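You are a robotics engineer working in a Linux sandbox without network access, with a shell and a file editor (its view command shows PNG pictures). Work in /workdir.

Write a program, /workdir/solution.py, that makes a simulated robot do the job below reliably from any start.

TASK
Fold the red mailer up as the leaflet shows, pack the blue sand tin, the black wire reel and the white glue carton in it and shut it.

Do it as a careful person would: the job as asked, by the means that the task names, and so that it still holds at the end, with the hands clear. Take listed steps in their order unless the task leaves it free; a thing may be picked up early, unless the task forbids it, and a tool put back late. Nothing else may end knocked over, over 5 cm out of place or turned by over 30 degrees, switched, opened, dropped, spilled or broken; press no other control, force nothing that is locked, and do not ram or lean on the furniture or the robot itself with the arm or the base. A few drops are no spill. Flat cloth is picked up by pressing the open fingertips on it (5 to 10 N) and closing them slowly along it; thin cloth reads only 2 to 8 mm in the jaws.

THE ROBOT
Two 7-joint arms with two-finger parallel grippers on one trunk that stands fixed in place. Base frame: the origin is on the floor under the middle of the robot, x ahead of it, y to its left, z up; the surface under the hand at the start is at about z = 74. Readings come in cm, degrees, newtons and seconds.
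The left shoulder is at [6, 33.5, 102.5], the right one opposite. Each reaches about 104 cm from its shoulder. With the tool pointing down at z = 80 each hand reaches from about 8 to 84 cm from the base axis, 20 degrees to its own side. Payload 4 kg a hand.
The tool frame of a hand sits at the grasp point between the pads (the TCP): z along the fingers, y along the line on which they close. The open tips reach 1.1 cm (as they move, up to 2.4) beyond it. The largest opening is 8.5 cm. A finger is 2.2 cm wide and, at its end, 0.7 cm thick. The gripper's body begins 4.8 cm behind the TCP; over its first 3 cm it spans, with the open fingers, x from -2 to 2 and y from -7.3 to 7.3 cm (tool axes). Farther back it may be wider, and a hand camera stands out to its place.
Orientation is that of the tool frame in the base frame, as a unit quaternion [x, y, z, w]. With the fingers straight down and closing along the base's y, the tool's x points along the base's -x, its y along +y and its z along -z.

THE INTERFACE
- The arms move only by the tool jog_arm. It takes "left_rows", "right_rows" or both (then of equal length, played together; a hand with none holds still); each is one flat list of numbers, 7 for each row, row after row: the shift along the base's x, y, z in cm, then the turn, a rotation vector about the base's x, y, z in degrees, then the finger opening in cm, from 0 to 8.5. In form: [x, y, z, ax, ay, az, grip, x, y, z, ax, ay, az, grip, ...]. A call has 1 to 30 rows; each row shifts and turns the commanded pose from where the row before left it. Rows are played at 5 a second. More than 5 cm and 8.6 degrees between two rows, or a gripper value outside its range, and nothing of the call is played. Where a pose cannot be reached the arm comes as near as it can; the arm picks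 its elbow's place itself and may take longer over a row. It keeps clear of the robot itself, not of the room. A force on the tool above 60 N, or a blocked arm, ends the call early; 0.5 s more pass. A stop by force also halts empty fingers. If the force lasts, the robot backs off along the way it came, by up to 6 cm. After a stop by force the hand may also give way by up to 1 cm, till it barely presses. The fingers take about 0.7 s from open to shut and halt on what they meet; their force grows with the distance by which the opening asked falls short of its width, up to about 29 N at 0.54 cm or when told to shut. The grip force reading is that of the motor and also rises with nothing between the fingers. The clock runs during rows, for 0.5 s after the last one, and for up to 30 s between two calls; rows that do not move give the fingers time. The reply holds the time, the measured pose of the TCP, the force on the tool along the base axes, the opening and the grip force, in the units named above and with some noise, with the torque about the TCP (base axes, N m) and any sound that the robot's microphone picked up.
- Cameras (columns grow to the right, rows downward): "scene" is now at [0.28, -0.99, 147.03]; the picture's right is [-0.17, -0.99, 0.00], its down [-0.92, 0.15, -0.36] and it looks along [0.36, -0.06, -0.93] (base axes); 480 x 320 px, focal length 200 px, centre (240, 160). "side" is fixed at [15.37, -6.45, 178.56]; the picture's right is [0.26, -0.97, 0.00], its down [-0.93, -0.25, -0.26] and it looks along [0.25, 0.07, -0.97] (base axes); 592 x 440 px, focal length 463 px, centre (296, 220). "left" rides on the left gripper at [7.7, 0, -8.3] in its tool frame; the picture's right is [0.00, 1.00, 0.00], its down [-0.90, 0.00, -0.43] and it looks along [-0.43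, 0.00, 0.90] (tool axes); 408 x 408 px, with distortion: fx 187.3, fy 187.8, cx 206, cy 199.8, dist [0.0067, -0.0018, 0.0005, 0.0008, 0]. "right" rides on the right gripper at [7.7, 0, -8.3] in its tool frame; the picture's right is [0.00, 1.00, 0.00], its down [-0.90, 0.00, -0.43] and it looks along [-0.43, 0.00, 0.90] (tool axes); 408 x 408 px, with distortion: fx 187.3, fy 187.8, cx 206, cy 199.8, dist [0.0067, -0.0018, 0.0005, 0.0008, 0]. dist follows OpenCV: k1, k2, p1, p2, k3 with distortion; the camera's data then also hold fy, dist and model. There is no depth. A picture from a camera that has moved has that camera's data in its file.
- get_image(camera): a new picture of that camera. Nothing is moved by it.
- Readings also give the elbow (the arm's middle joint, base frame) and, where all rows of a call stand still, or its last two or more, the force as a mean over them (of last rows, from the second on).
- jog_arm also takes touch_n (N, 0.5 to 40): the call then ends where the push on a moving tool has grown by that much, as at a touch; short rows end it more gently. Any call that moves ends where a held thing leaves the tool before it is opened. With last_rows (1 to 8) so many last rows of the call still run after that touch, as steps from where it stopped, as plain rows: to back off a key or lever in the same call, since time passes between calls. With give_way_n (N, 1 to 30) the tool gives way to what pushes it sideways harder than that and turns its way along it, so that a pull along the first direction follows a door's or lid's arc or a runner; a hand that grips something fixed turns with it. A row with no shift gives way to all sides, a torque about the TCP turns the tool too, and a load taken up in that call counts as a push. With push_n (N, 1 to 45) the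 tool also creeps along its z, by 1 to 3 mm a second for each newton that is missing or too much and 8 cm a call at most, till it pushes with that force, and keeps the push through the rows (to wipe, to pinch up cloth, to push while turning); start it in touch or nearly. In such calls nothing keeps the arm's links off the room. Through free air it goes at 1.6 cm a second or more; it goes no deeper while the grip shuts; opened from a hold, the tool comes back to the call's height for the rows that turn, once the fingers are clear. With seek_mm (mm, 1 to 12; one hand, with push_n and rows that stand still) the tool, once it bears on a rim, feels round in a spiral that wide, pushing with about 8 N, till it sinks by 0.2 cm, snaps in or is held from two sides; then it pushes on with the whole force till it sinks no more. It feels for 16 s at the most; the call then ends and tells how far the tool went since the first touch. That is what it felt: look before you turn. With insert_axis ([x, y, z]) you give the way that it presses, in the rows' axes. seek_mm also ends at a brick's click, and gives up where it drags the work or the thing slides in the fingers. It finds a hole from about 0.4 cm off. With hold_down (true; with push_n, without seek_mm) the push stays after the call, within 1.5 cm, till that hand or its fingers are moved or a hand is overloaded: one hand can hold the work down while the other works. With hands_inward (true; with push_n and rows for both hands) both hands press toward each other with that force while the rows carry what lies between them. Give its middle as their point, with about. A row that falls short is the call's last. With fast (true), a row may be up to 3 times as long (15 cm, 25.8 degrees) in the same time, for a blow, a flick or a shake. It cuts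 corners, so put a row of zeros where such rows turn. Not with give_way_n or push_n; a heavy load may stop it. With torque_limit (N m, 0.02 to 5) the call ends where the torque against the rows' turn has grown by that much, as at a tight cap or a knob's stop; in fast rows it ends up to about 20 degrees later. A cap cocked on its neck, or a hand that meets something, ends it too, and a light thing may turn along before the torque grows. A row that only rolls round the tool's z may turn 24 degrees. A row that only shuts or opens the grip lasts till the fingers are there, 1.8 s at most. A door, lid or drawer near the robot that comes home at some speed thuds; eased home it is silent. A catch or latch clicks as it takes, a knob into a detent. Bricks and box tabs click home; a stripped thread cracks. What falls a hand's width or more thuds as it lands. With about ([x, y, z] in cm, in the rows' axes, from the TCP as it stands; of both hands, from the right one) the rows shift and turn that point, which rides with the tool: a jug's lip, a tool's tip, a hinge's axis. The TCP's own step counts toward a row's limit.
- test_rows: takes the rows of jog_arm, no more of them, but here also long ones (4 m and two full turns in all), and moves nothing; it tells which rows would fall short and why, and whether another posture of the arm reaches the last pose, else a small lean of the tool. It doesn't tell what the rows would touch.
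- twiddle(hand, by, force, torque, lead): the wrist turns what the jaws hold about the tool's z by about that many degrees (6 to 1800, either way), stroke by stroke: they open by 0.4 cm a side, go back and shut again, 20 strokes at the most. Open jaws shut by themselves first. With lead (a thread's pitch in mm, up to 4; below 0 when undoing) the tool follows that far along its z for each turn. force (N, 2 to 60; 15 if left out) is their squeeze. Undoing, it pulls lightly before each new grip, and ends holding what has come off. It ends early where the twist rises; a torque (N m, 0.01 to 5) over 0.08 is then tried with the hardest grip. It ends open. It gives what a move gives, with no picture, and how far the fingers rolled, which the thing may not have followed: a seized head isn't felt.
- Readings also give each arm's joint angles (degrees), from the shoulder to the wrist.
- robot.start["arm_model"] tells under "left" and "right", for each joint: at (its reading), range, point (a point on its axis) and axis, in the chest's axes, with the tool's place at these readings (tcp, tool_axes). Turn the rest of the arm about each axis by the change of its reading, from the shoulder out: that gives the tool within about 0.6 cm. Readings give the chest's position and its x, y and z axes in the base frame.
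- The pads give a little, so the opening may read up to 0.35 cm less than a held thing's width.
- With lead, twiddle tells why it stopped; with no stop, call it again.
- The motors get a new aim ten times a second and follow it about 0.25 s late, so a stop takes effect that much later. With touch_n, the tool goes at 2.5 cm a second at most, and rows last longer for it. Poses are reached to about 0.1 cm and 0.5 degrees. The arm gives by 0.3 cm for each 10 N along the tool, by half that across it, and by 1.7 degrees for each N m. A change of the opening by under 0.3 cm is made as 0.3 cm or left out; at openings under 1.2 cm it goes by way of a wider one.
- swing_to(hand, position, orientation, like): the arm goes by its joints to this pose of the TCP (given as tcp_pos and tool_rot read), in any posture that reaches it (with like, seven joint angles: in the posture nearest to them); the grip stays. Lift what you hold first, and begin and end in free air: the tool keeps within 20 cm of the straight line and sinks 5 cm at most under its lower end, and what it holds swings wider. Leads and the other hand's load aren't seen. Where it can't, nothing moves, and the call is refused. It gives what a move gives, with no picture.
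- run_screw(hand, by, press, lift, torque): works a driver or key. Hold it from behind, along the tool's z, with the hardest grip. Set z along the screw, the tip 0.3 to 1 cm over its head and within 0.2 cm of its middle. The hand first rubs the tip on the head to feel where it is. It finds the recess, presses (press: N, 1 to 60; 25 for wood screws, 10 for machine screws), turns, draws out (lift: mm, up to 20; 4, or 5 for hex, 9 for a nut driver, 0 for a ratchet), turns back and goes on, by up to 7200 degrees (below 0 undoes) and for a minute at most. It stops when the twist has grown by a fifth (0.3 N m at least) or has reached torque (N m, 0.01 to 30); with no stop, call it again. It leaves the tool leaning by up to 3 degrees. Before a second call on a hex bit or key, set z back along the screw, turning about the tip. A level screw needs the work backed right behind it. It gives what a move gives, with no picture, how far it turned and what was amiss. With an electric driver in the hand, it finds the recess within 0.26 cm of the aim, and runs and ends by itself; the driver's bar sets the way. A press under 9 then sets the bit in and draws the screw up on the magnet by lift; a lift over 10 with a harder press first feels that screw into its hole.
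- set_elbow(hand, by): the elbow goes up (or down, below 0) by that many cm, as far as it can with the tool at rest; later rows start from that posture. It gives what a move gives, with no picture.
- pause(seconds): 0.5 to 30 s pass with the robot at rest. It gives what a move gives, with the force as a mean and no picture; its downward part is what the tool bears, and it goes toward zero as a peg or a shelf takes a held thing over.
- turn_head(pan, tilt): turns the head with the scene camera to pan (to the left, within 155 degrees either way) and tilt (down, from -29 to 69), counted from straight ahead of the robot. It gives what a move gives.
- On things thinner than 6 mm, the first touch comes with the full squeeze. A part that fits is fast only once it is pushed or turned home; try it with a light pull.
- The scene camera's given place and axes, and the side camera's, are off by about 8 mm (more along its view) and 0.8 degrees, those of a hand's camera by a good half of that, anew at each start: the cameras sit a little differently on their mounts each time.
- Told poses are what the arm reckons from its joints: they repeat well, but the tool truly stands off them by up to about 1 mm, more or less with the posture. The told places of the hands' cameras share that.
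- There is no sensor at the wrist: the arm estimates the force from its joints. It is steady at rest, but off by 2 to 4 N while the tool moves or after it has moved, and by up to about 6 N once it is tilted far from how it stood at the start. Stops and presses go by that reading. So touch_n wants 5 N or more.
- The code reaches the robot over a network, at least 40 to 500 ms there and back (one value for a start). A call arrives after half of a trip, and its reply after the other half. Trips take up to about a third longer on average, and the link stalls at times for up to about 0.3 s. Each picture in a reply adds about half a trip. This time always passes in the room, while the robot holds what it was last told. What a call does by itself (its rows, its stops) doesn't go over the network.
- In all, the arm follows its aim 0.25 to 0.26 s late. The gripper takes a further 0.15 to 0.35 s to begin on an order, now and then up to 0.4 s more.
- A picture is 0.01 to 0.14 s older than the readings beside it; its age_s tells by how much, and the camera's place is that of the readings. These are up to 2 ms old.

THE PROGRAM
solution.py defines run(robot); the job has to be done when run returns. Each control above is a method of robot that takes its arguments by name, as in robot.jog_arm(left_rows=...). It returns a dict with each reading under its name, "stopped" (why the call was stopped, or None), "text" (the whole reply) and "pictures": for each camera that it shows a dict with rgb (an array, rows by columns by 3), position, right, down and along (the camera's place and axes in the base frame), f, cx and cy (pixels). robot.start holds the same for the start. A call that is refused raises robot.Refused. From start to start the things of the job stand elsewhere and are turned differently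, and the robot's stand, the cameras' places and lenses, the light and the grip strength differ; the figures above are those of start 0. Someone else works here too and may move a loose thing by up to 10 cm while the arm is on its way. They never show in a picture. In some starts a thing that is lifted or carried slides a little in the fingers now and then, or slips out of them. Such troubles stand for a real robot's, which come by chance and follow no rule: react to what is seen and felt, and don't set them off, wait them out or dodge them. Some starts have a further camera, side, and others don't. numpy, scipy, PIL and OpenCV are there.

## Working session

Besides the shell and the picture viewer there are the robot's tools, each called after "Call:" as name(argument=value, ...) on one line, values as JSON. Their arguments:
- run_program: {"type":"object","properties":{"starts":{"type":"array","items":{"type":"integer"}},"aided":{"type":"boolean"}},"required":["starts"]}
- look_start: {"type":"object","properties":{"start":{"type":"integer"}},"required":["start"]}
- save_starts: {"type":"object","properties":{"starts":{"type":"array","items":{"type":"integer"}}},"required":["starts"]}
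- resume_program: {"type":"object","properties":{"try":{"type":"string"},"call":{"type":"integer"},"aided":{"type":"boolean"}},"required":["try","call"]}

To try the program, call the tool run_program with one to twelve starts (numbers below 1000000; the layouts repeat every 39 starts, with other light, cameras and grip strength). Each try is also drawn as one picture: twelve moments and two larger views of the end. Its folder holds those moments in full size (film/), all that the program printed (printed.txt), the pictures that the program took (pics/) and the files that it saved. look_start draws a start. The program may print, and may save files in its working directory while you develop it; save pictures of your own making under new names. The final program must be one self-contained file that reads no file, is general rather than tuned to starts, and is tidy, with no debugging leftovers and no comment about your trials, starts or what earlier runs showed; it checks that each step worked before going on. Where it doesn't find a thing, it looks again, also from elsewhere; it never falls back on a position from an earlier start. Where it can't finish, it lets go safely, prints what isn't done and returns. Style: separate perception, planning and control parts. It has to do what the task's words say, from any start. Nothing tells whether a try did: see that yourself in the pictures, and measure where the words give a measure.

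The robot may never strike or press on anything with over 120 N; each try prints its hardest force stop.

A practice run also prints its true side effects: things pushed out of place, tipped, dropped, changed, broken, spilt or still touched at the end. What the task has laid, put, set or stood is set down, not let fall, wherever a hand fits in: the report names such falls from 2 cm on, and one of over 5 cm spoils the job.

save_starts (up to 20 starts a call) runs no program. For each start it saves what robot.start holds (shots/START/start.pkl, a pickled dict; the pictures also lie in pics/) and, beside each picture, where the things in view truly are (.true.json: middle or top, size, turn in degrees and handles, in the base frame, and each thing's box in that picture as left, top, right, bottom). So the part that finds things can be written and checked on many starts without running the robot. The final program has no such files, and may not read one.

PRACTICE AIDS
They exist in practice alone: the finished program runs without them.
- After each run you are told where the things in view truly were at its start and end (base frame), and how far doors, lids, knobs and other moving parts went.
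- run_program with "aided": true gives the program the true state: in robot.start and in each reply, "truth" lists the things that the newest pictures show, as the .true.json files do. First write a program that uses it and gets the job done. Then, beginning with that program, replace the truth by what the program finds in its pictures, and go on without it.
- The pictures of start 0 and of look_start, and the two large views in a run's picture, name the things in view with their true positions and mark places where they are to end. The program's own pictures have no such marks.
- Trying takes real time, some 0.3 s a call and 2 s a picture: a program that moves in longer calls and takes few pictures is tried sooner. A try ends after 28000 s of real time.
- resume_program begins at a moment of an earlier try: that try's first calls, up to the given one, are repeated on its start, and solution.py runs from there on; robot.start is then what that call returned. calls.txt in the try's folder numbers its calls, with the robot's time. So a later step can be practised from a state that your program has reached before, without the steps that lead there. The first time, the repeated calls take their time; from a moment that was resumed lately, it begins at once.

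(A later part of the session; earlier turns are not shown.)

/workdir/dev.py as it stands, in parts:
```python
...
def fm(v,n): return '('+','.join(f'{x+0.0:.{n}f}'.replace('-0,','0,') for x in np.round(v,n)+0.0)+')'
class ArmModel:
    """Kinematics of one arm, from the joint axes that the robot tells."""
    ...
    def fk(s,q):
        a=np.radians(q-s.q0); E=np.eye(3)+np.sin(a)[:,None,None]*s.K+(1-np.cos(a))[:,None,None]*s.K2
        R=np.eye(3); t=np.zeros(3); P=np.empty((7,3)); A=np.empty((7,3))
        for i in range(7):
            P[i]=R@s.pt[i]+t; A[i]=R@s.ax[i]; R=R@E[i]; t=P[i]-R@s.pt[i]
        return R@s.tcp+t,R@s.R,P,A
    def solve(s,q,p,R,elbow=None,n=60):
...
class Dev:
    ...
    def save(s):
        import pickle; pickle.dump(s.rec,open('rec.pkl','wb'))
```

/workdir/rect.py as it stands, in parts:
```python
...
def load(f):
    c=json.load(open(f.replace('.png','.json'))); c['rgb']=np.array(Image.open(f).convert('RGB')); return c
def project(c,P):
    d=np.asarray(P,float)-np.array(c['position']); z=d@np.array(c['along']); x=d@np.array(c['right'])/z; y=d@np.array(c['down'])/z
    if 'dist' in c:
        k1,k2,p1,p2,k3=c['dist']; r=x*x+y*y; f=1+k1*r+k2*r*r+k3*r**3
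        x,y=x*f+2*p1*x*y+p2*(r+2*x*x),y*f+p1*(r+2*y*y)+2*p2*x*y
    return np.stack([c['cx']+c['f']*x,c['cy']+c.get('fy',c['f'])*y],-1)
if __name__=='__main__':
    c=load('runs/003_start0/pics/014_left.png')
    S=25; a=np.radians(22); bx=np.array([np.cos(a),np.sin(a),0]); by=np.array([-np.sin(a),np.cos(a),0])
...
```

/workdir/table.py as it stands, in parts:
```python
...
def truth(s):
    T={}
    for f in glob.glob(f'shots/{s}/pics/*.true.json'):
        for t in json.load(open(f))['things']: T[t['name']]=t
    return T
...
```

Call:
run_program(starts=[38,30], aided=true)

```text
start 38: the program ran to its end; ended at 81 s after 25 calls; force stops 0; side effects: kit box is still touched; picture: runs/015_start38/film.png
truly, at the start (base frame, cm): red mailer middle [54.8, 10.7, 74.1], turned -84.0 degrees; blue sand tin middle [48.9, -29.7, 76.5], turned -40.0 degrees; red mailer inside top [55.2, 10.7, 74.3], turned -84.0 degrees; black wire reel middle [53.8, -23.9, 76.3], turned -40.0 degrees; white glue carton middle [58.4, -18.5, 76.3], turned -40.0 degrees; refill goods board middle [53.5, -24.2, 74.5], turned -40.0 degrees; red mailer left outer wall middle [53.5, 22.8, 74.1], turned to -0.0 degrees (shut 90.0, open 0.0); red mailer left front ear middle [45.3, 21.2, 74.1], turned to -0.0 degrees (shut 90.0, open 0.0); red mailer left wall top middle [53.2, 26.0, 74.1], turned to 0.0 degrees (shut 90.0, open 0.0); red mailer left inner wall middle [52.9, 29.2, 74.1], turned to 0.0 degrees (shut 90.0, open 0.0); red mailer front wall middle [46.4, 9.7, 74.1], turned to 0.0 degrees (shut 90.0, open 0.0); red mailer left back ear middle [62.0, 23.0, 74.1], turned to 0.0 degrees (shut 90.0, open 0.0); red mailer back wall middle [63.4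, 11.6, 74.1], turned to -0.0 degrees (shut 90.0, open 0.0); red mailer left lid wing middle [70.7, 22.7, 74.1], turned to 0.0 degrees (shut 90.0, open 0.0); red mailer right front ear middle [47.7, -1.7, 74.1], turned to -0.0 degrees (shut 90.0, open 0.0); red mailer right outer wall middle [56.1, -1.5, 74.1], turned to -0.0 degrees (shut 90.0, open 0.0)
truly, at the end (base frame, cm): red mailer middle [56.3, 10.7, 74.1], turned -85.0 degrees; blue sand tin middle [48.9, -29.7, 76.5], turned -40.0 degrees; red mailer inside top [56.7, 10.7, 74.3], turned -85.0 degrees; black wire reel middle [53.8, -23.9, 76.3], turned -40.0 degrees; white glue carton middle [58.4, -18.5, 76.3], turned -40.0 degrees; red mailer back wall middle [64.8, 11.4, 74.2], turned to 0.1 degrees (shut 90.0, open 0.0); red mailer front wall middle [50.8, 10.2, 77.0], turned to 93.2 degrees (shut 90.0, open 0.0); red mailer right front ear middle [50.1, -0.8, 77.0], turned to -41.7 degrees (shut 90.0, open 0.0); red mailer left outer wall middle [55.2, 22.9, 74.2], turned to 0.0 degrees (shut 90.0, open 0.0); red mailer left back ear middle [63.7, 22.8, 74.2], turned to 0.1 degrees (shut 90.0, open 0.0); red mailer right outer wall middle [57.4, -1.5, 74.2], turned to 0.1 degrees (shut 90.0, open 0.0); red mailer right back ear middle [65.7, -0.1, 74.2], turned to 0.4 degrees (shut 90.0, open 0.0); red mailer left front ear middle [48.2, 20.8, 77.0], turned to -41.7 degrees (shut 90.0, open 0.0); red mailer lid middle [73.2, 12.1, 74.2], turned to -0.1 degrees (shut 90.0, open 0.0); red mailer left wall top middle [55.0, 26.1, 74.2], turned to -0.1 degrees (shut 90.0, open 0.0); red mailer right wall top middle [57.6, -4.8, 74.2], turned to -0.0 degrees (shut 90.0, open 0.0)
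truly, parts that move: red mailer left outer wall turns from 90 (shut) to 0 (open) degrees: -0 at the start, -0 to 0.2 on the way, 0 at the end; red mailer left front ear turns from 90 (shut) to 0 (open) degrees: -0 at the start, -78.8 to -0 on the way, -41.7 at the end; red mailer left wall top turns from 90 (shut) to 0 (open) degrees: 0 at the start, -0.1 to 0 on the way, -0.1 at the end; red mailer left inner wall turns from 90 (shut) to 0 (open) degrees: 0 at the start, 0 to 0 on the way, 0 at the end; red mailer front wall turns from 90 (shut) to 0 (open) degrees: 0 at the start, 0 to 162.1 on the way, 93.2 at the end; red mailer left back ear turns from 90 (shut) to 0 (open) degrees: 0 at the start, 0 to 0.1 on the way, 0.1 at the end; red mailer back wall turns from 90 (shut) to 0 (open) degrees: -0 at the start, -0 to 0.2 on the way, 0.1 at the end; red mailer left lid wing turns from 90 (shut) to 0 (open) degrees: 0 at the start, 0 to 0 on the way, 0 at the end
OFF left 1.47 0.5
touchL t=7 L(-0.86,-2.54,0.57) F(-11,7,30) R(-13.52,-2.49,0.08) F(1,1,0) box(0.0,0.0,0.1),-84,0 
OFF right 0.67 1.1
in t=9 L(-0.33,-2.58,0.57) F(-3,5,27) R(-11.91,-2.36,0.01) F(-13,1,3) box(0.6,-0.1,0.1),-85,0 
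OFF right 0.56 0.9
lift t=10 L(-0.23,-2.60,0.55) F(-1,5,26) R(-10.93,-2.39,3.02) F(-9,0,0) box(0.8,-0.1,0.1),-84,0 fw=30
rel t=11 L(-0.22,-2.60,0.55) F(-1,5,26) R(-13.51,-2.44,0.17) F(-1,1,1) box(0.8,-0.1,0.1),-84,0 fw=9
OFF left 1.52 0.6
60 t=16 L(3.13,-0.13,0.50) F(-2,5,29) R(-8.95,-2.37,4.27) F(-6,0,0) box(0.9,-0.1,0.1),-85,0 fw=59
STOP ['right hand out of reach, approached as far as the arm can: row 2 (row 2: joint 7 at its end (1 is at the shoulder); short by 0.5 cm and 0.0 degrees)']
90 t=17 L(3.13,-0.13,0.50) F(-2,4,29) R(-7.33,-2.37,4.81) F(-4,-1,0) box(0.9,-0.1,0.1),-85,0 fw=77
 rel t=19 L(3.14,-0.13,0.50) F(-2,4,29) R(-9.63,-2.58,3.55) F(0,-1,2) box(0.9,-0.1,0.1),-85,0 fw=50
up 110 t=22 L(3.14,-0.14,0.50) F(-2,4,29) R(-4.15,-2.56,4.51) F(-2,2,4) box(0.9,-0.1,0.1),-85,0 fw=112
  rel t=24 L(3.14,-0.14,0.50) F(-2,4,29) R(-9.67,-2.58,3.51) F(1,0,-1) box(0.9,-0.1,0.1),-85,0 fw=56
up 130 t=28 L(3.14,-0.14,0.50) F(-2,4,29) R(-2.90,-2.56,3.45) F(-2,1,4) box(0.9,-0.1,0.1),-85,0 fw=132
  rel t=31 L(3.14,-0.15,0.50) F(-2,4,29) R(-9.73,-2.59,3.58) F(-1,0,0) box(0.9,-0.1,0.1),-85,0 fw=67
OFF right 0.52 0.5
up 145 t=35 L(3.14,-0.15,0.50) F(-2,4,28) R(-2.37,-2.54,2.83) F(-5,-1,13) box(0.9,-0.1,0.1),-85,0 lfe=-12 fw=142 rfe=-12
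  rel t=38 L(3.15,-0.15,0.50) F(-2,4,29) R(-9.38,-2.61,3.83) F(1,0,3) box(0.9,-0.1,0.1),-85,0 lfe=-3 fw=74 rfe=-3
OFF right 1.16 0.7
up 160 t=43 L(3.16,-0.16,0.50) F(-1,4,28) R(-2.10,-2.55,2.31) F(-13,-3,21) box(0.9,-0.1,0.1),-85,0 lfe=-33 fw=149 rfe=-33
  rel t=46 L(3.15,-0.16,0.50) F(-2,4,29) R(-9.71,-2.58,3.50) F(0,0,0) box(0.9,-0.1,0.1),-85,0 lfe=-21 fw=82 rfe=-21
OFF right 1.5 1.2
up 175 t=52 L(3.15,-0.17,0.50) F(-1,4,28) R(-1.78,-2.53,1.41) F(-9,-5,27) box(0.9,-0.1,0.1),-85,0 lfe=-78 fw=161 rfe=-78
  rel t=55 L(3.16,-0.17,0.50) F(-2,4,29) R(-9.39,-2.59,3.83) F(1,1,2) box(0.9,-0.1,0.1),-85,0 lfe=-38 fw=88 rfe=-38
OFF right 2.63 2.2
up 190 t=62 L(3.15,-0.17,0.50) F(-1,4,28) R(-1.77,-2.56,1.31) F(-6,-4,39) box(0.9,-0.1,0.1),-85,0 lfe=-79 fw=162 rfe=-79
  rel t=65 L(3.16,-0.17,0.50) F(-2,4,29) R(-9.77,-2.60,3.49) F(2,2,0) box(0.9,-0.1,0.1),-85,0 lfe=-42 fw=93 rfe=-42
15s t=81 L(3.16,-0.18,0.50) F(-2,3,29) R(-9.74,-2.60,3.53) F(2,2,0) box(0.9,-0.1,0.1),-85,0 lfe=-42 fw=93 rfe=-42

start 30: the program ran to its end; ended at 23 s after 17 calls; force stops 0; side effects: kit box is still touched; kit box left inner is still touched; picture: runs/015_start30/film.png
truly, at the start (base frame, cm): red mailer middle [40.4, 3.6, 74.1], turned -85.0 degrees; blue sand tin middle [41.1, -23.9, 76.5], turned -96.0 degrees; red mailer inside top [40.8, 3.6, 74.3], turned -85.0 degrees; black wire reel middle [48.6, -24.7, 76.3], turned -96.0 degrees; white glue carton middle [55.7, -25.4, 76.3], turned -96.0 degrees; red mailer left lid wing middle [56.5, 15.3, 74.1], turned to 0.0 degrees (shut 90.0, open 0.0); red mailer left back ear middle [47.8, 15.7, 74.1], turned to 0.0 degrees (shut 90.0, open 0.0); refill goods board middle [48.2, -24.7, 74.5], turned -96.0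 degrees; red mailer lid middle [57.3, 5.0, 74.1], turned to -0.0 degrees (shut 90.0, open 0.0); red mailer back wall middle [48.9, 4.3, 74.1], turned to -0.0 degrees (shut 90.0, open 0.0); red mailer left outer wall middle [39.3, 15.8, 74.1], turned to -0.0 degrees (shut 90.0, open 0.0); red mailer tuck flap middle [65.3, 5.7, 74.1], turned to -0.0 degrees (shut 90.0, open 0.0); red mailer left wall top middle [39.1, 19.0, 74.1], turned to 0.0 degrees (shut 90.0, open 0.0); red mailer left inner wall middle [38.8, 22.2, 74.1], turned to 0.0 degrees (shut 90.0, open 0.0); red mailer right lid wing middle [58.3, -5.3, 74.1], turned to 0.0 degrees (shut 90.0, open 0.0); red mailer right back ear middle [49.8, -7.2, 74.1], turned to 0.0 degrees (shut 90.0, open 0.0)
truly, at the end (base frame, cm): red mailer middle [40.4, 3.6, 74.1], turned -85.0 degrees; blue sand tin middle [41.1, -23.9, 76.5], turned -96.0 degrees; red mailer inside top [40.8, 3.6, 74.3], turned -85.0 degrees; black wire reel middle [48.6, -24.7, 76.3], turned -96.0 degrees; white glue carton middle [55.7, -25.4, 76.3], turned -96.0 degrees; red mailer left inner wall middle [39.0, 19.6, 79.4], turned to 51.2 degrees (shut 90.0, open 0.0); red mailer left wall top middle [39.1, 18.5, 76.6], turned to -0.7 degrees (shut 90.0, open 0.0); red mailer front wall middle [32.0, 2.9, 74.2], turned to 0.1 degrees (shut 90.0, open 0.0); red mailer back wall middle [49.0, 4.3, 74.1], turned to 0.0 degrees (shut 90.0, open 0.0); red mailer left outer wall middle [39.4, 15.6, 75.3], turned to 23.0 degrees (shut 90.0, open 0.0); red mailer right outer wall middle [41.5, -8.6, 74.1], turned to 0.0 degrees (shut 90.0, open 0.0); red mailer right front ear middle [33.1, -8.6, 74.2], turned to 0.0 degrees (shut 90.0,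 open 0.0); red mailer right back ear middle [49.8, -7.1, 74.2], turned to 0.0 degrees (shut 90.0, open 0.0); red mailer right wall top middle [41.8, -11.8, 74.2], turned to -0.0 degrees (shut 90.0, open 0.0); red mailer left front ear middle [31.1, 14.3, 74.2], turned to 0.0 degrees (shut 90.0, open 0.0); red mailer left back ear middle [47.8, 15.8, 74.2], turned to 0.0 degrees (shut 90.0, open 0.0)
truly, parts that move: red mailer left lid wing turns from 90 (shut) to 0 (open) degrees: 0 at the start, 0 to 0 on the way, 0 at the end; red mailer left back ear turns from 90 (shut) to 0 (open) degrees: 0 at the start, 0 to 0 on the way, 0 at the end; red mailer lid turns from 90 (shut) to 0 (open) degrees: -0 at the start, -0 to -0 on the way, -0 at the end; red mailer back wall turns from 90 (shut) to 0 (open) degrees: -0 at the start, -0 to -0 on the way, 0 at the end; red mailer left outer wall turns from 90 (shut) to 0 (open) degrees: -0 at the start, -0.1 to 71.1 on the way, 23 at the end; red mailer tuck flap turns from 90 (shut) to 0 (open) degrees: -0 at the start, -0 to -0 on the way, -0 at the end; red mailer left wall top turns from 90 (shut) to 0 (open) degrees: 0 at the start, -0.7 to 14.2 on the way, -0.7 at the end; red mailer left inner wall turns from 90 (shut) to 0 (open) degrees: 0 at the start, 0 to 132.1 on the way, 51.2 at the end
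OFF right 1.13 0.5
touch t=7 L(-0.08,23.23,0.00) F(0,-2,2) R(0.01,4.94,0.33) F(-7,-4,18) box(0.0,0.0,0.1),-85,0 
in t=9 L(-0.09,21.88,0.01) F(3,10,3) R(0.02,4.94,0.33) F(-6,-4,18) box(0.0,0.0,0.1),-85,0 
lift t=10 L(-0.13,21.37,2.37) F(0,9,1) R(0.02,4.93,0.33) F(-7,-4,18) box(0.0,0.0,0.1),-85,0 lwt=12 liw=12
lift t=11 L(-0.13,19.77,4.46) F(1,7,6) R(0.02,4.93,0.33) F(-6,-4,18) box(0.0,0.0,0.1),-85,0 lwt=12 liw=39
rel t=12 L(-0.10,23.25,0.10) F(1,-2,1) R(0.03,4.94,0.33) F(-6,-4,18) box(0.0,0.0,0.1),-85,0 liw=14
OFF right 1.1 0.5
90 t=17 L(-0.15,15.85,7.23) F(-1,1,-1) R(0.00,-1.10,0.30) F(-7,-4,21) box(0.0,0.0,0.1),-85,0 low=23 lwt=14 liw=60
130 t=18 L(-0.08,11.55,8.14) F(0,0,2) R(0.01,-1.10,0.30) F(-6,-4,21) box(0.0,0.0,0.1),-85,0 low=46 lwt=14 liw=71
180 t=19 L(-0.08,7.35,5.95) F(2,1,2) R(0.01,-1.09,0.30) F(-6,-4,21) box(0.0,0.0,0.1),-85,0 low=71 lwt=13 liw=104
214 t=20 L(-0.17,7.01,3.43) F(0,-1,-1) R(0.01,-1.08,0.30) F(-6,-3,21) box(0.0,0.0,0.1),-85,0 low=44 lwt=6 liw=132
244 t=21 L(-0.10,8.79,1.65) F(0,-3,0) R(0.01,-1.08,0.29) F(-7,-4,22) box(0.0,0.0,0.1),-85,0 low=31 liw=65
rel t=23 L(-0.10,16.03,7.62) F(0,-3,0) R(0.02,-1.07,0.30) F(-6,-4,21) box(0.0,0.0,0.1),-85,0 low=23 lwt=-1 liw=51
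```

```bash
cd /workdir
python3 - <<'E'
import pickle,numpy as np
for r in ('015_start38','015_start30'):
    R=pickle.load(open(f'runs/{r}/rec.pkl','rb'))
    s=pickle.load(open(f'shots/{r.split("start")[1]}/start.pkl','rb'))
    for d in [s]+[x[1] for x in R[:14]]:
        print(round(d['t']),*[f"{h[0]} {np.round(d[h+'_tcp_pos']).astype(int)} {np.round(d[h+'_joint angles']).astype(int)} e{np.round(d[h+'_elbow']).astype(int)}" for h in('left','right')])
print(s['arm_model']['left']['range']); print(s.keys())
E
cat runs/015_start38/calls.txt | cut -c1-100
```

```text
0 l [ 51  20 103] [-13  30 -49  80  23  80 144] e[ 26  38 139] r [ 57 -40  98] [  27   43   67   80  -39   83 -141] e[ 32 -21 133]
4 l [55  9 91] [-11  55 -51  70  12  73 144] e[ 39  40 127] r [42  7 92] [  85   67   96   81  -68   99 -175] e[ 11   6 118]
6 l [55  9 77] [-10  66 -46  76  17  58 148] e[ 43  41 120] r [42  7 77] [  86   79   88   89  -79   88 -171] e[ 10   8 110]
7 l [55  9 77] [-11  67 -46  76  17  57 148] e[ 44  41 120] r [42  7 76] [  86   80   87   89  -80   88 -171] e[ 10   8 109]
9 l [55  9 77] [-11  67 -46  76  17  57 148] e[ 44  41 120] r [43  7 76] [  82   80   86   85  -79   88 -172] e[ 12   8 109]
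10 l [55  9 77] [-11  66 -46  76  17  57 148] e[ 44  41 120] r [44  7 79] [  81   77   88   82  -77   91 -173] e[ 13   8 111]
11 l [55  9 77] [-11  66 -46  76  17  57 148] e[ 44  41 120] r [42  7 77] [  86   80   88   89  -80   88 -171] e[ 10   8 109]
13 l [58 12 78] [-17  68 -50  75  16  56 154] e[ 43  45 119] r [42  7 77] [  86   80   88   89  -80   88 -171] e[ 10   8 109]
15 l [58 12 77] [-17  70 -50  73  17  57 156] e[ 43  45 118] r [42  7 77] [  86   80   88   89  -80   88 -171] e[ 10   8 109]
16 l [59 12 77] [-17  70 -50  73  17  56 156] e[ 43  45 118] r [47  8 81] [  78   78   90   78  -78   93 -175] e[ 15   7 111]
17 l [59 12 77] [-17  70 -50  73  17  56 156] e[ 43  45 118] r [48  8 81] [  76   86  104   74  -90  104 -176] e[ 18   7 105]
19 l [59 12 77] [-17  70 -50  73  17  56 156] e[ 43  45 118] r [46  7 80] [  84   85  100   97  -96   94 -162] e[ 12   9 106]
22 l [59 12 77] [-17  70 -50  73  17  56 156] e[ 43  45 118] r [51  7 81] [  77   83   99   87  -96   94 -165] e[ 17   8 107]
24 l [59 12 77] [-17  70 -50  73  17  56 156] e[ 43  45 118] r [46  7 80] [  84   85  100   97  -96   94 -162] e[ 12   9 106]
28 l [59 12 77] [-17  70 -50  73  17  56 156] e[ 43  45 118] r [52  7 80] [  75   84   98   85  -97   93 -166] e[ 18   7 106]
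0 l [ 53  13 103] [  7  31 -28  72  14  80 146] e[ 28  31 139] r [ 58 -37  99] [  24   37   53   76  -29   80 -152] e[ 30 -23 136]
4 l [38 27 91] [-13  15 -28 118  10  48 154] e[ 16  36 143] r [40  8 91] [  63   32   38  102  -54   53 -173] e[ 17 -13 138]
6 l [38 27 77] [ -2  34 -16 128  26  21 139] e[ 29  34 138] r [40  7 77] [  55   46   26  108  -74   40 -150] e[ 24  -8 132]
7 l [38 27 76] [  0  35 -15 128  27  19 138] e[ 30  34 137] r [40  7 76] [  55   47   26  108  -77   40 -147] e[ 24  -8 131]
9 l [38 25 76] [  4  35 -13 127  25  20 137] e[ 30  32 137] r [40  8 76] [  55   47   26  108  -77   40 -147] e[ 24  -8 131]
10 l [38 25 79] [  2  32 -17 126  23  25 138] e[ 28  33 138] r [40  7 76] [  55   47   26  108  -77   40 -147] e[ 24  -8 131]
11 l [39 23 81] [  2  30 -19 124  20  29 138] e[ 27  33 139] r [40  7 76] [  55   47   26  108  -77   40 -147] e[ 24  -8 131]
12 l [38 27 76] [  0  35 -15 128  26  19 138] e[ 30  34 137] r [40  8 76] [  55   47   26  108  -77   40 -147] e[ 24  -8 131]
14 l [38 27 77] [  0  35 -15 128  26  19 138] e[ 30  34 137] r [41  2 78] [  50   43   27  113  -74   42 -142] e[ 25 -12 133]
15 l [38 27 77] [  0  35 -15 128  26  19 138] e[ 30  34 137] r [41  1 76] [  48   45   25  114  -78   41 -137] e[ 27 -11 132]
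17 l [39 19 84] [  6  27 -22 120  17  36 135] e[ 25  32 140] r [41  1 76] [  48   45   26  114  -78   42 -137] e[ 26 -11 132]
18 l [39 15 85] [ 11  28 -23 115  17  40 130] e[ 26  30 140] r [41  1 76] [  48   45   26  114  -78   42 -137] e[ 26 -11 132]
19 l [40 11 82] [ 18  33 -21 112  19  38 124] e[ 28  27 138] r [41  1 76] [  48   45   26  114  -78   42 -137] e[ 26 -11 132]
20 l [40 11 80] [ 21  36 -18 113  19  34 123] e[ 29  25 137] r [41  1 76] [  48   45   26  114  -78   42 -137] e[ 26 -11 132]
21 l [40 12 78] [ 19  37 -17 116  21  30 124] e[ 30  25 136] r [41  1 76] [  48   45   26  114  -78   42 -137] e[ 26 -11 132]
[[-175.0, 175.0], [-126.0, 126.0], [-175.0, 175.0], [2.0, 145.0], [-175.0, 175.0], [-117.0, 117.0], [-175.0, 175.0]]
dict_keys(['stopped', 'text', 't', 'left_tcp_pos', 'left_tool_rot', 'left_contact_force', 'left_moment', 'left_gripper_width', 'left_gripper_force', 'left_joint angles', 'left_elbow', 'right_tcp_pos', 'right_tool_rot', 'right_contact_force', 'right_moment', 'right_gripper_width', 'right_gripper_force', 'right_joint angles', 'right_elbow', 'chest position', 'chest axes', 'head pan, tilt', 'pictures', 'arm_model'])
1 4.1 s jog_arm
2 5.7 s jog_arm
3 7.2 s jog_arm
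4 8.8 s jog_arm
5 10.1 s jog_arm
6 11.3 s jog_arm
7 12.6 s jog_arm
8 14.6 s jog_arm
9 16.3 s jog_arm
10 17.3 s jog_arm
11 18.6 s jog_arm
12 21.8 s jog_arm
13 23.9 s jog_arm
14 27.9 s jog_arm
15 30.6 s jog_arm
16 35.1 s jog_arm
17 37.9 s jog_arm
18 43.0 s jog_arm
19 46.2 s jog_arm
20 52.0 s jog_arm
21 55.3 s jog_arm
22 61.6 s jog_arm
23 65.4 s jog_arm
24 81.0 s pause
25 81.0 s get_image
```

View /workdir/runs/015_start38/film.png

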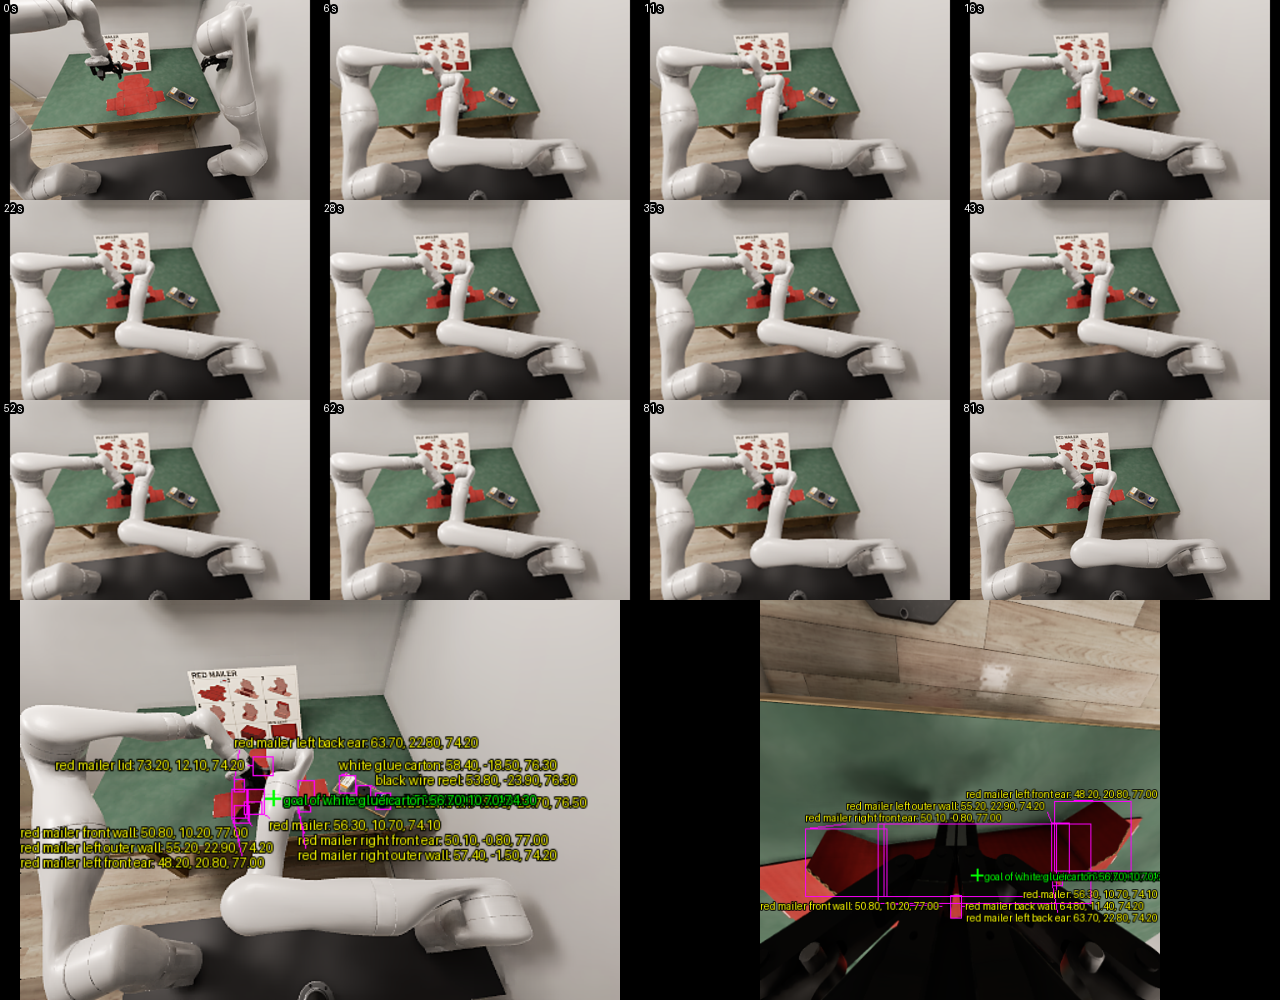

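```bash
cd /workdir
python3 - <<'E'
import numpy as np,cv2
from rect import *
from PIL import Image
c=load('runs/003_start0/pics/014_left.png')
S=40; a=np.radians(22); bx=np.array([np.cos(a),np.sin(a),0]); by=np.array([-np.sin(a),np.cos(a),0])
X,Y=np.meshgrid(np.arange(29,4,-1/S),np.arange(16,-16,-1/S),indexing='ij')
P=np.array([34.1,18.1,74.28])+X[...,None]*bx+Y[...,None]*by
uv=(project(c,P)-0.5).astype(np.float32)
im=cv2.remap(c['rgb'],uv[...,0],uv[...,1],cv2.INTER_CUBIC)
for x in range(5,29):
    cv2.putText(im,str(x),(2,(29-x)*S+4),0,0.4,(255,255,0))
    for y in range(-15,16): cv2.circle(im,((16-y)*S,(29-x)*S),1,(255,255,255),-1)
for y in range(-15,16): cv2.putText(im,str(y),((16-y)*S-8,14),0,0.4,(255,255,0))
Image.fromarray(im).save('v/a.png')
from table import truth
import collections
A=collections.defaultdict(list)
for s in range(39):
    T=truth(s); m=T['red mailer']; a=np.radians(m['yaw']+90); R=np.array([[np.cos(a),np.sin(a),0],[-np.sin(a),np.cos(a),0],[0,0,1]])
    for n,t in T.items():
        if 'pivot' in t:
            f=lambda p:(R@(np.array(p)-[m['centre'][0],m['centre'][1],74]))*[1,-1 if 'right' in n else 1,1]
            A[n.replace('left ','').replace('right ','')].append(np.r_[f(t['pivot']),f(t['centre'])])
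for n,v in A.items(): print(n,len(v),np.round(np.mean(v,0),2),np.round(np.std(v,0).max(),2))
E
```

```text
red mailer lid wing 40 [16.78  8.21  0.1  17.03 10.33  0.1 ] 0.09
red mailer back ear 65 [ 8.63  9.    0.1   8.42 11.48  0.1 ] 0.07
red mailer lid 25 [1.146e+01 0.000e+00 1.000e-01 1.694e+01 1.000e-02 1.000e-01] 0.1
red mailer back wall 39 [5.65 0.   0.1  8.58 0.   0.1 ] 0.05
red mailer tuck flap 17 [ 2.242e+01  1.000e-02  1.000e-01  2.496e+01 -0.000e+00  1.000e-01] 0.13
red mailer outer wall 62 [ 0.    9.33  0.1  -0.   12.25  0.1 ] 0.07
red mailer wall top 47 [-1.000e-02  1.513e+01  1.000e-01 -1.000e-02  1.549e+01  1.000e-01] 0.1
red mailer inner wall 25 [-0.03 15.8   0.1  -0.04 18.65  0.1 ] 0.1
red mailer front wall 24 [-5.64 -0.01  0.1  -8.52 -0.03  0.1 ] 0.06
red mailer front ear 44 [-8.63  8.99  0.1  -8.42 11.48  0.1 ] 0.07
```

View /workdir/v/a.png

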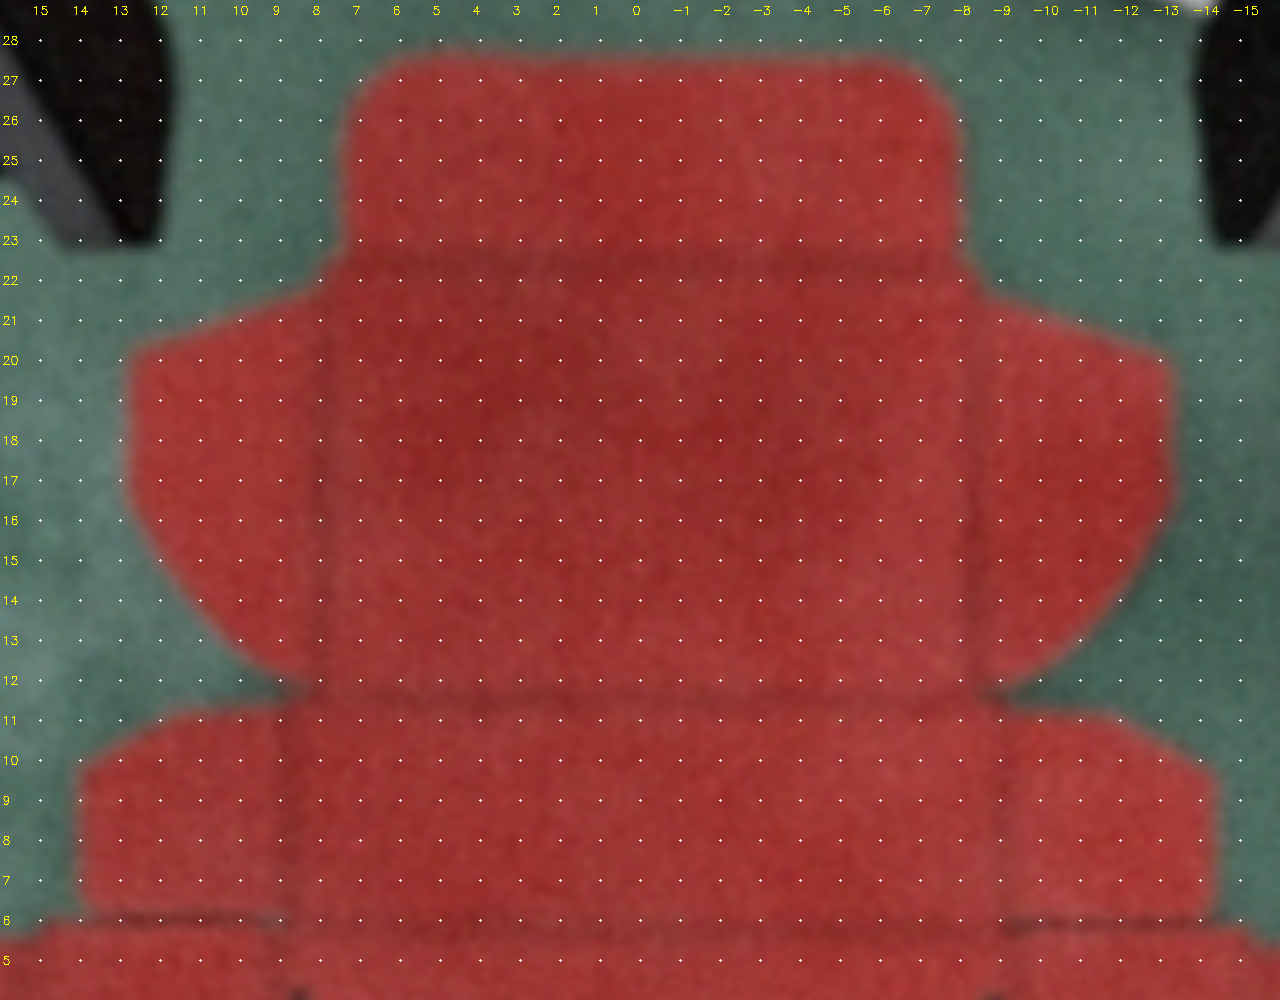

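```bash
cd /workdir && cat > fitik.py <<'E'
import pickle,numpy as np,sys
exec(open('dev.py').read())
for r in sys.argv[1:]:
    R=pickle.load(open(f'runs/{r}/rec.pkl','rb')); s=pickle.load(open(f'shots/{r.split("start")[1]}/start.pkl','rb'))
    for h in('left','right'):
        A=ArmModel(s,h); prev=s
        for rows,d in R[:14]:
            if rows and h in rows:
                q=np.array(prev[h+'_joint angles']); p,M,_,_=A.fk(q); Q=Rot.from_matrix(M)
                for w in rows[h]:
                    p=p+w[:3]; Q=Rot.from_rotvec(w[3:6],degrees=True)*Q; q,e,el=A.solve(q,p,Q,n=10)
                print(h,len(rows[h]),fm(np.array(d[h+'_joint angles'])-prev[h+'_joint angles'],0),'err',fm(q-d[h+'_joint angles'],0),fm(el-d[h+'_elbow'],0))
            prev=d
E
python3 fitik.py 015_start38 015_start30; for g in osmesa egl; do MUJOCO_GL=$g python3 -c "
import mujoco
m=mujoco.MjModel.from_xml_string('<mujoco><worldbody><geom size=\"1\"/></worldbody></mujoco>'); r=mujoco.Renderer(m,64,64); print('ok')" 2>&1 | tail -1; done
```

```text
left 17 (2,25,-2,-10,-11,-7,1) err (0,0,0,0,0,0,0) (0,0,0)
left 5 (1,11,4,6,5,-15,3) err (0,0,0,0,0,0,0) (0,0,0)
left 5 (0,0,0,0,0,-1,0) err (1,1,1,0,0,-1,0) (0,0,-1)
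left 3 (-7,1,-3,0,-1,0,6) err (0,-1,0,0,-1,0,0) (0,0,1)
left 7 (0,2,0,-2,1,0,2) err (1,1,1,0,0,-1,0) (0,0,-1)
right 17 (58,25,29,1,-30,16,-34) err (-4,-17,-29,0,22,-20,348) (1,-6,11)
right 5 (0,12,-8,8,-10,-11,4) err (0,0,0,0,0,0,0) (0,0,0)
right 5 (0,1,-1,0,-1,-1,0) err (0,0,0,0,0,0,0) (0,0,0)
right 5 (-3,0,-1,-4,1,1,-1) err (0,0,1,0,-1,0,0) (0,0,0)
right 4 (-1,-2,2,-2,2,2,-1) err (0,0,0,0,0,0,0) (0,0,0)
right 3 (4,2,0,6,-3,-3,2) err (0,0,-1,0,1,0,0) (0,0,0)
right 6 (-7,-2,2,-11,2,5,-4) err (0,0,-1,0,1,-1,0) (0,0,0)
right 3 (-3,8,14,-3,-12,12,0) err (-1,-8,-14,-3,12,-11,-2) (1,-1,6)
right 4 (8,-1,-4,23,-6,-10,13) err (0,3,3,0,-2,4,-1) (0,0,-2)
right 13 (-7,-1,-1,-10,0,-1,-3) err (0,1,0,0,-1,0,0) (0,0,0)
right 8 (7,1,1,10,0,1,3) err (0,-1,0,0,1,0,0) (0,0,1)
right 17 (-9,0,-2,-12,-2,-1,-4) err (0,0,0,0,0,0,0) (0,0,0)
left 17 (-20,-16,0,47,-5,-32,8) err (1,0,1,0,0,0,0) (0,0,0)
left 5 (11,18,12,10,16,-27,-15) err (0,0,1,0,-1,0,1) (0,0,0)
left 5 (1,2,2,0,1,-2,-1) err (0,0,0,0,0,0,0) (0,0,0)
left 4 (4,0,2,-1,-2,1,-1) err (-1,0,-2,0,1,0,-2) (0,0,0)
left 3 (-2,-3,-4,-1,-2,5,1) err (0,0,0,0,0,0,0) (0,0,0)
left 3 (0,-2,-3,-2,-2,4,0) err (0,0,0,0,0,0,0) (0,0,0)
left 4 (-2,6,5,4,6,-10,1) err (0,0,1,0,-1,1,0) (0,0,0)
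left 5 (6,-8,-7,-9,-9,16,-3) err (-1,0,-1,0,1,0,-1) (0,0,0)
left 2 (6,1,-1,-4,0,4,-5) err (0,0,0,0,0,0,0) (0,0,0)
left 3 (7,5,2,-3,2,-1,-6) err (0,0,0,0,0,0,0) (0,0,0)
left 2 (2,3,3,1,1,-4,-1) err (-1,0,-1,0,1,0,-1) (0,0,0)
left 2 (-1,1,1,3,2,-4,0) err (0,0,0,0,0,0,0) (0,0,0)
right 17 (40,-5,-15,25,-25,-27,-21) err (0,0,0,0,0,0,1) (0,0,0)
right 5 (-8,14,-12,6,-20,-13,23) err (1,0,1,0,0,0,0) (0,0,0)
right 5 (0,1,0,0,-2,0,3) err (-1,1,-1,0,-1,-1,1) (1,0,-1)
right 4 (-5,-4,1,6,2,2,6) err (0,-1,1,0,1,1,-1) (0,0,0)
right 6 (-2,2,-2,0,-4,-1,4) err (0,1,0,0,-1,-1,1) (0,1,-1)
AttributeError: 'NoneType' object has no attribute 'glGetError'
AttributeError: 'NoneType' object has no attribute 'eglQueryString'
```

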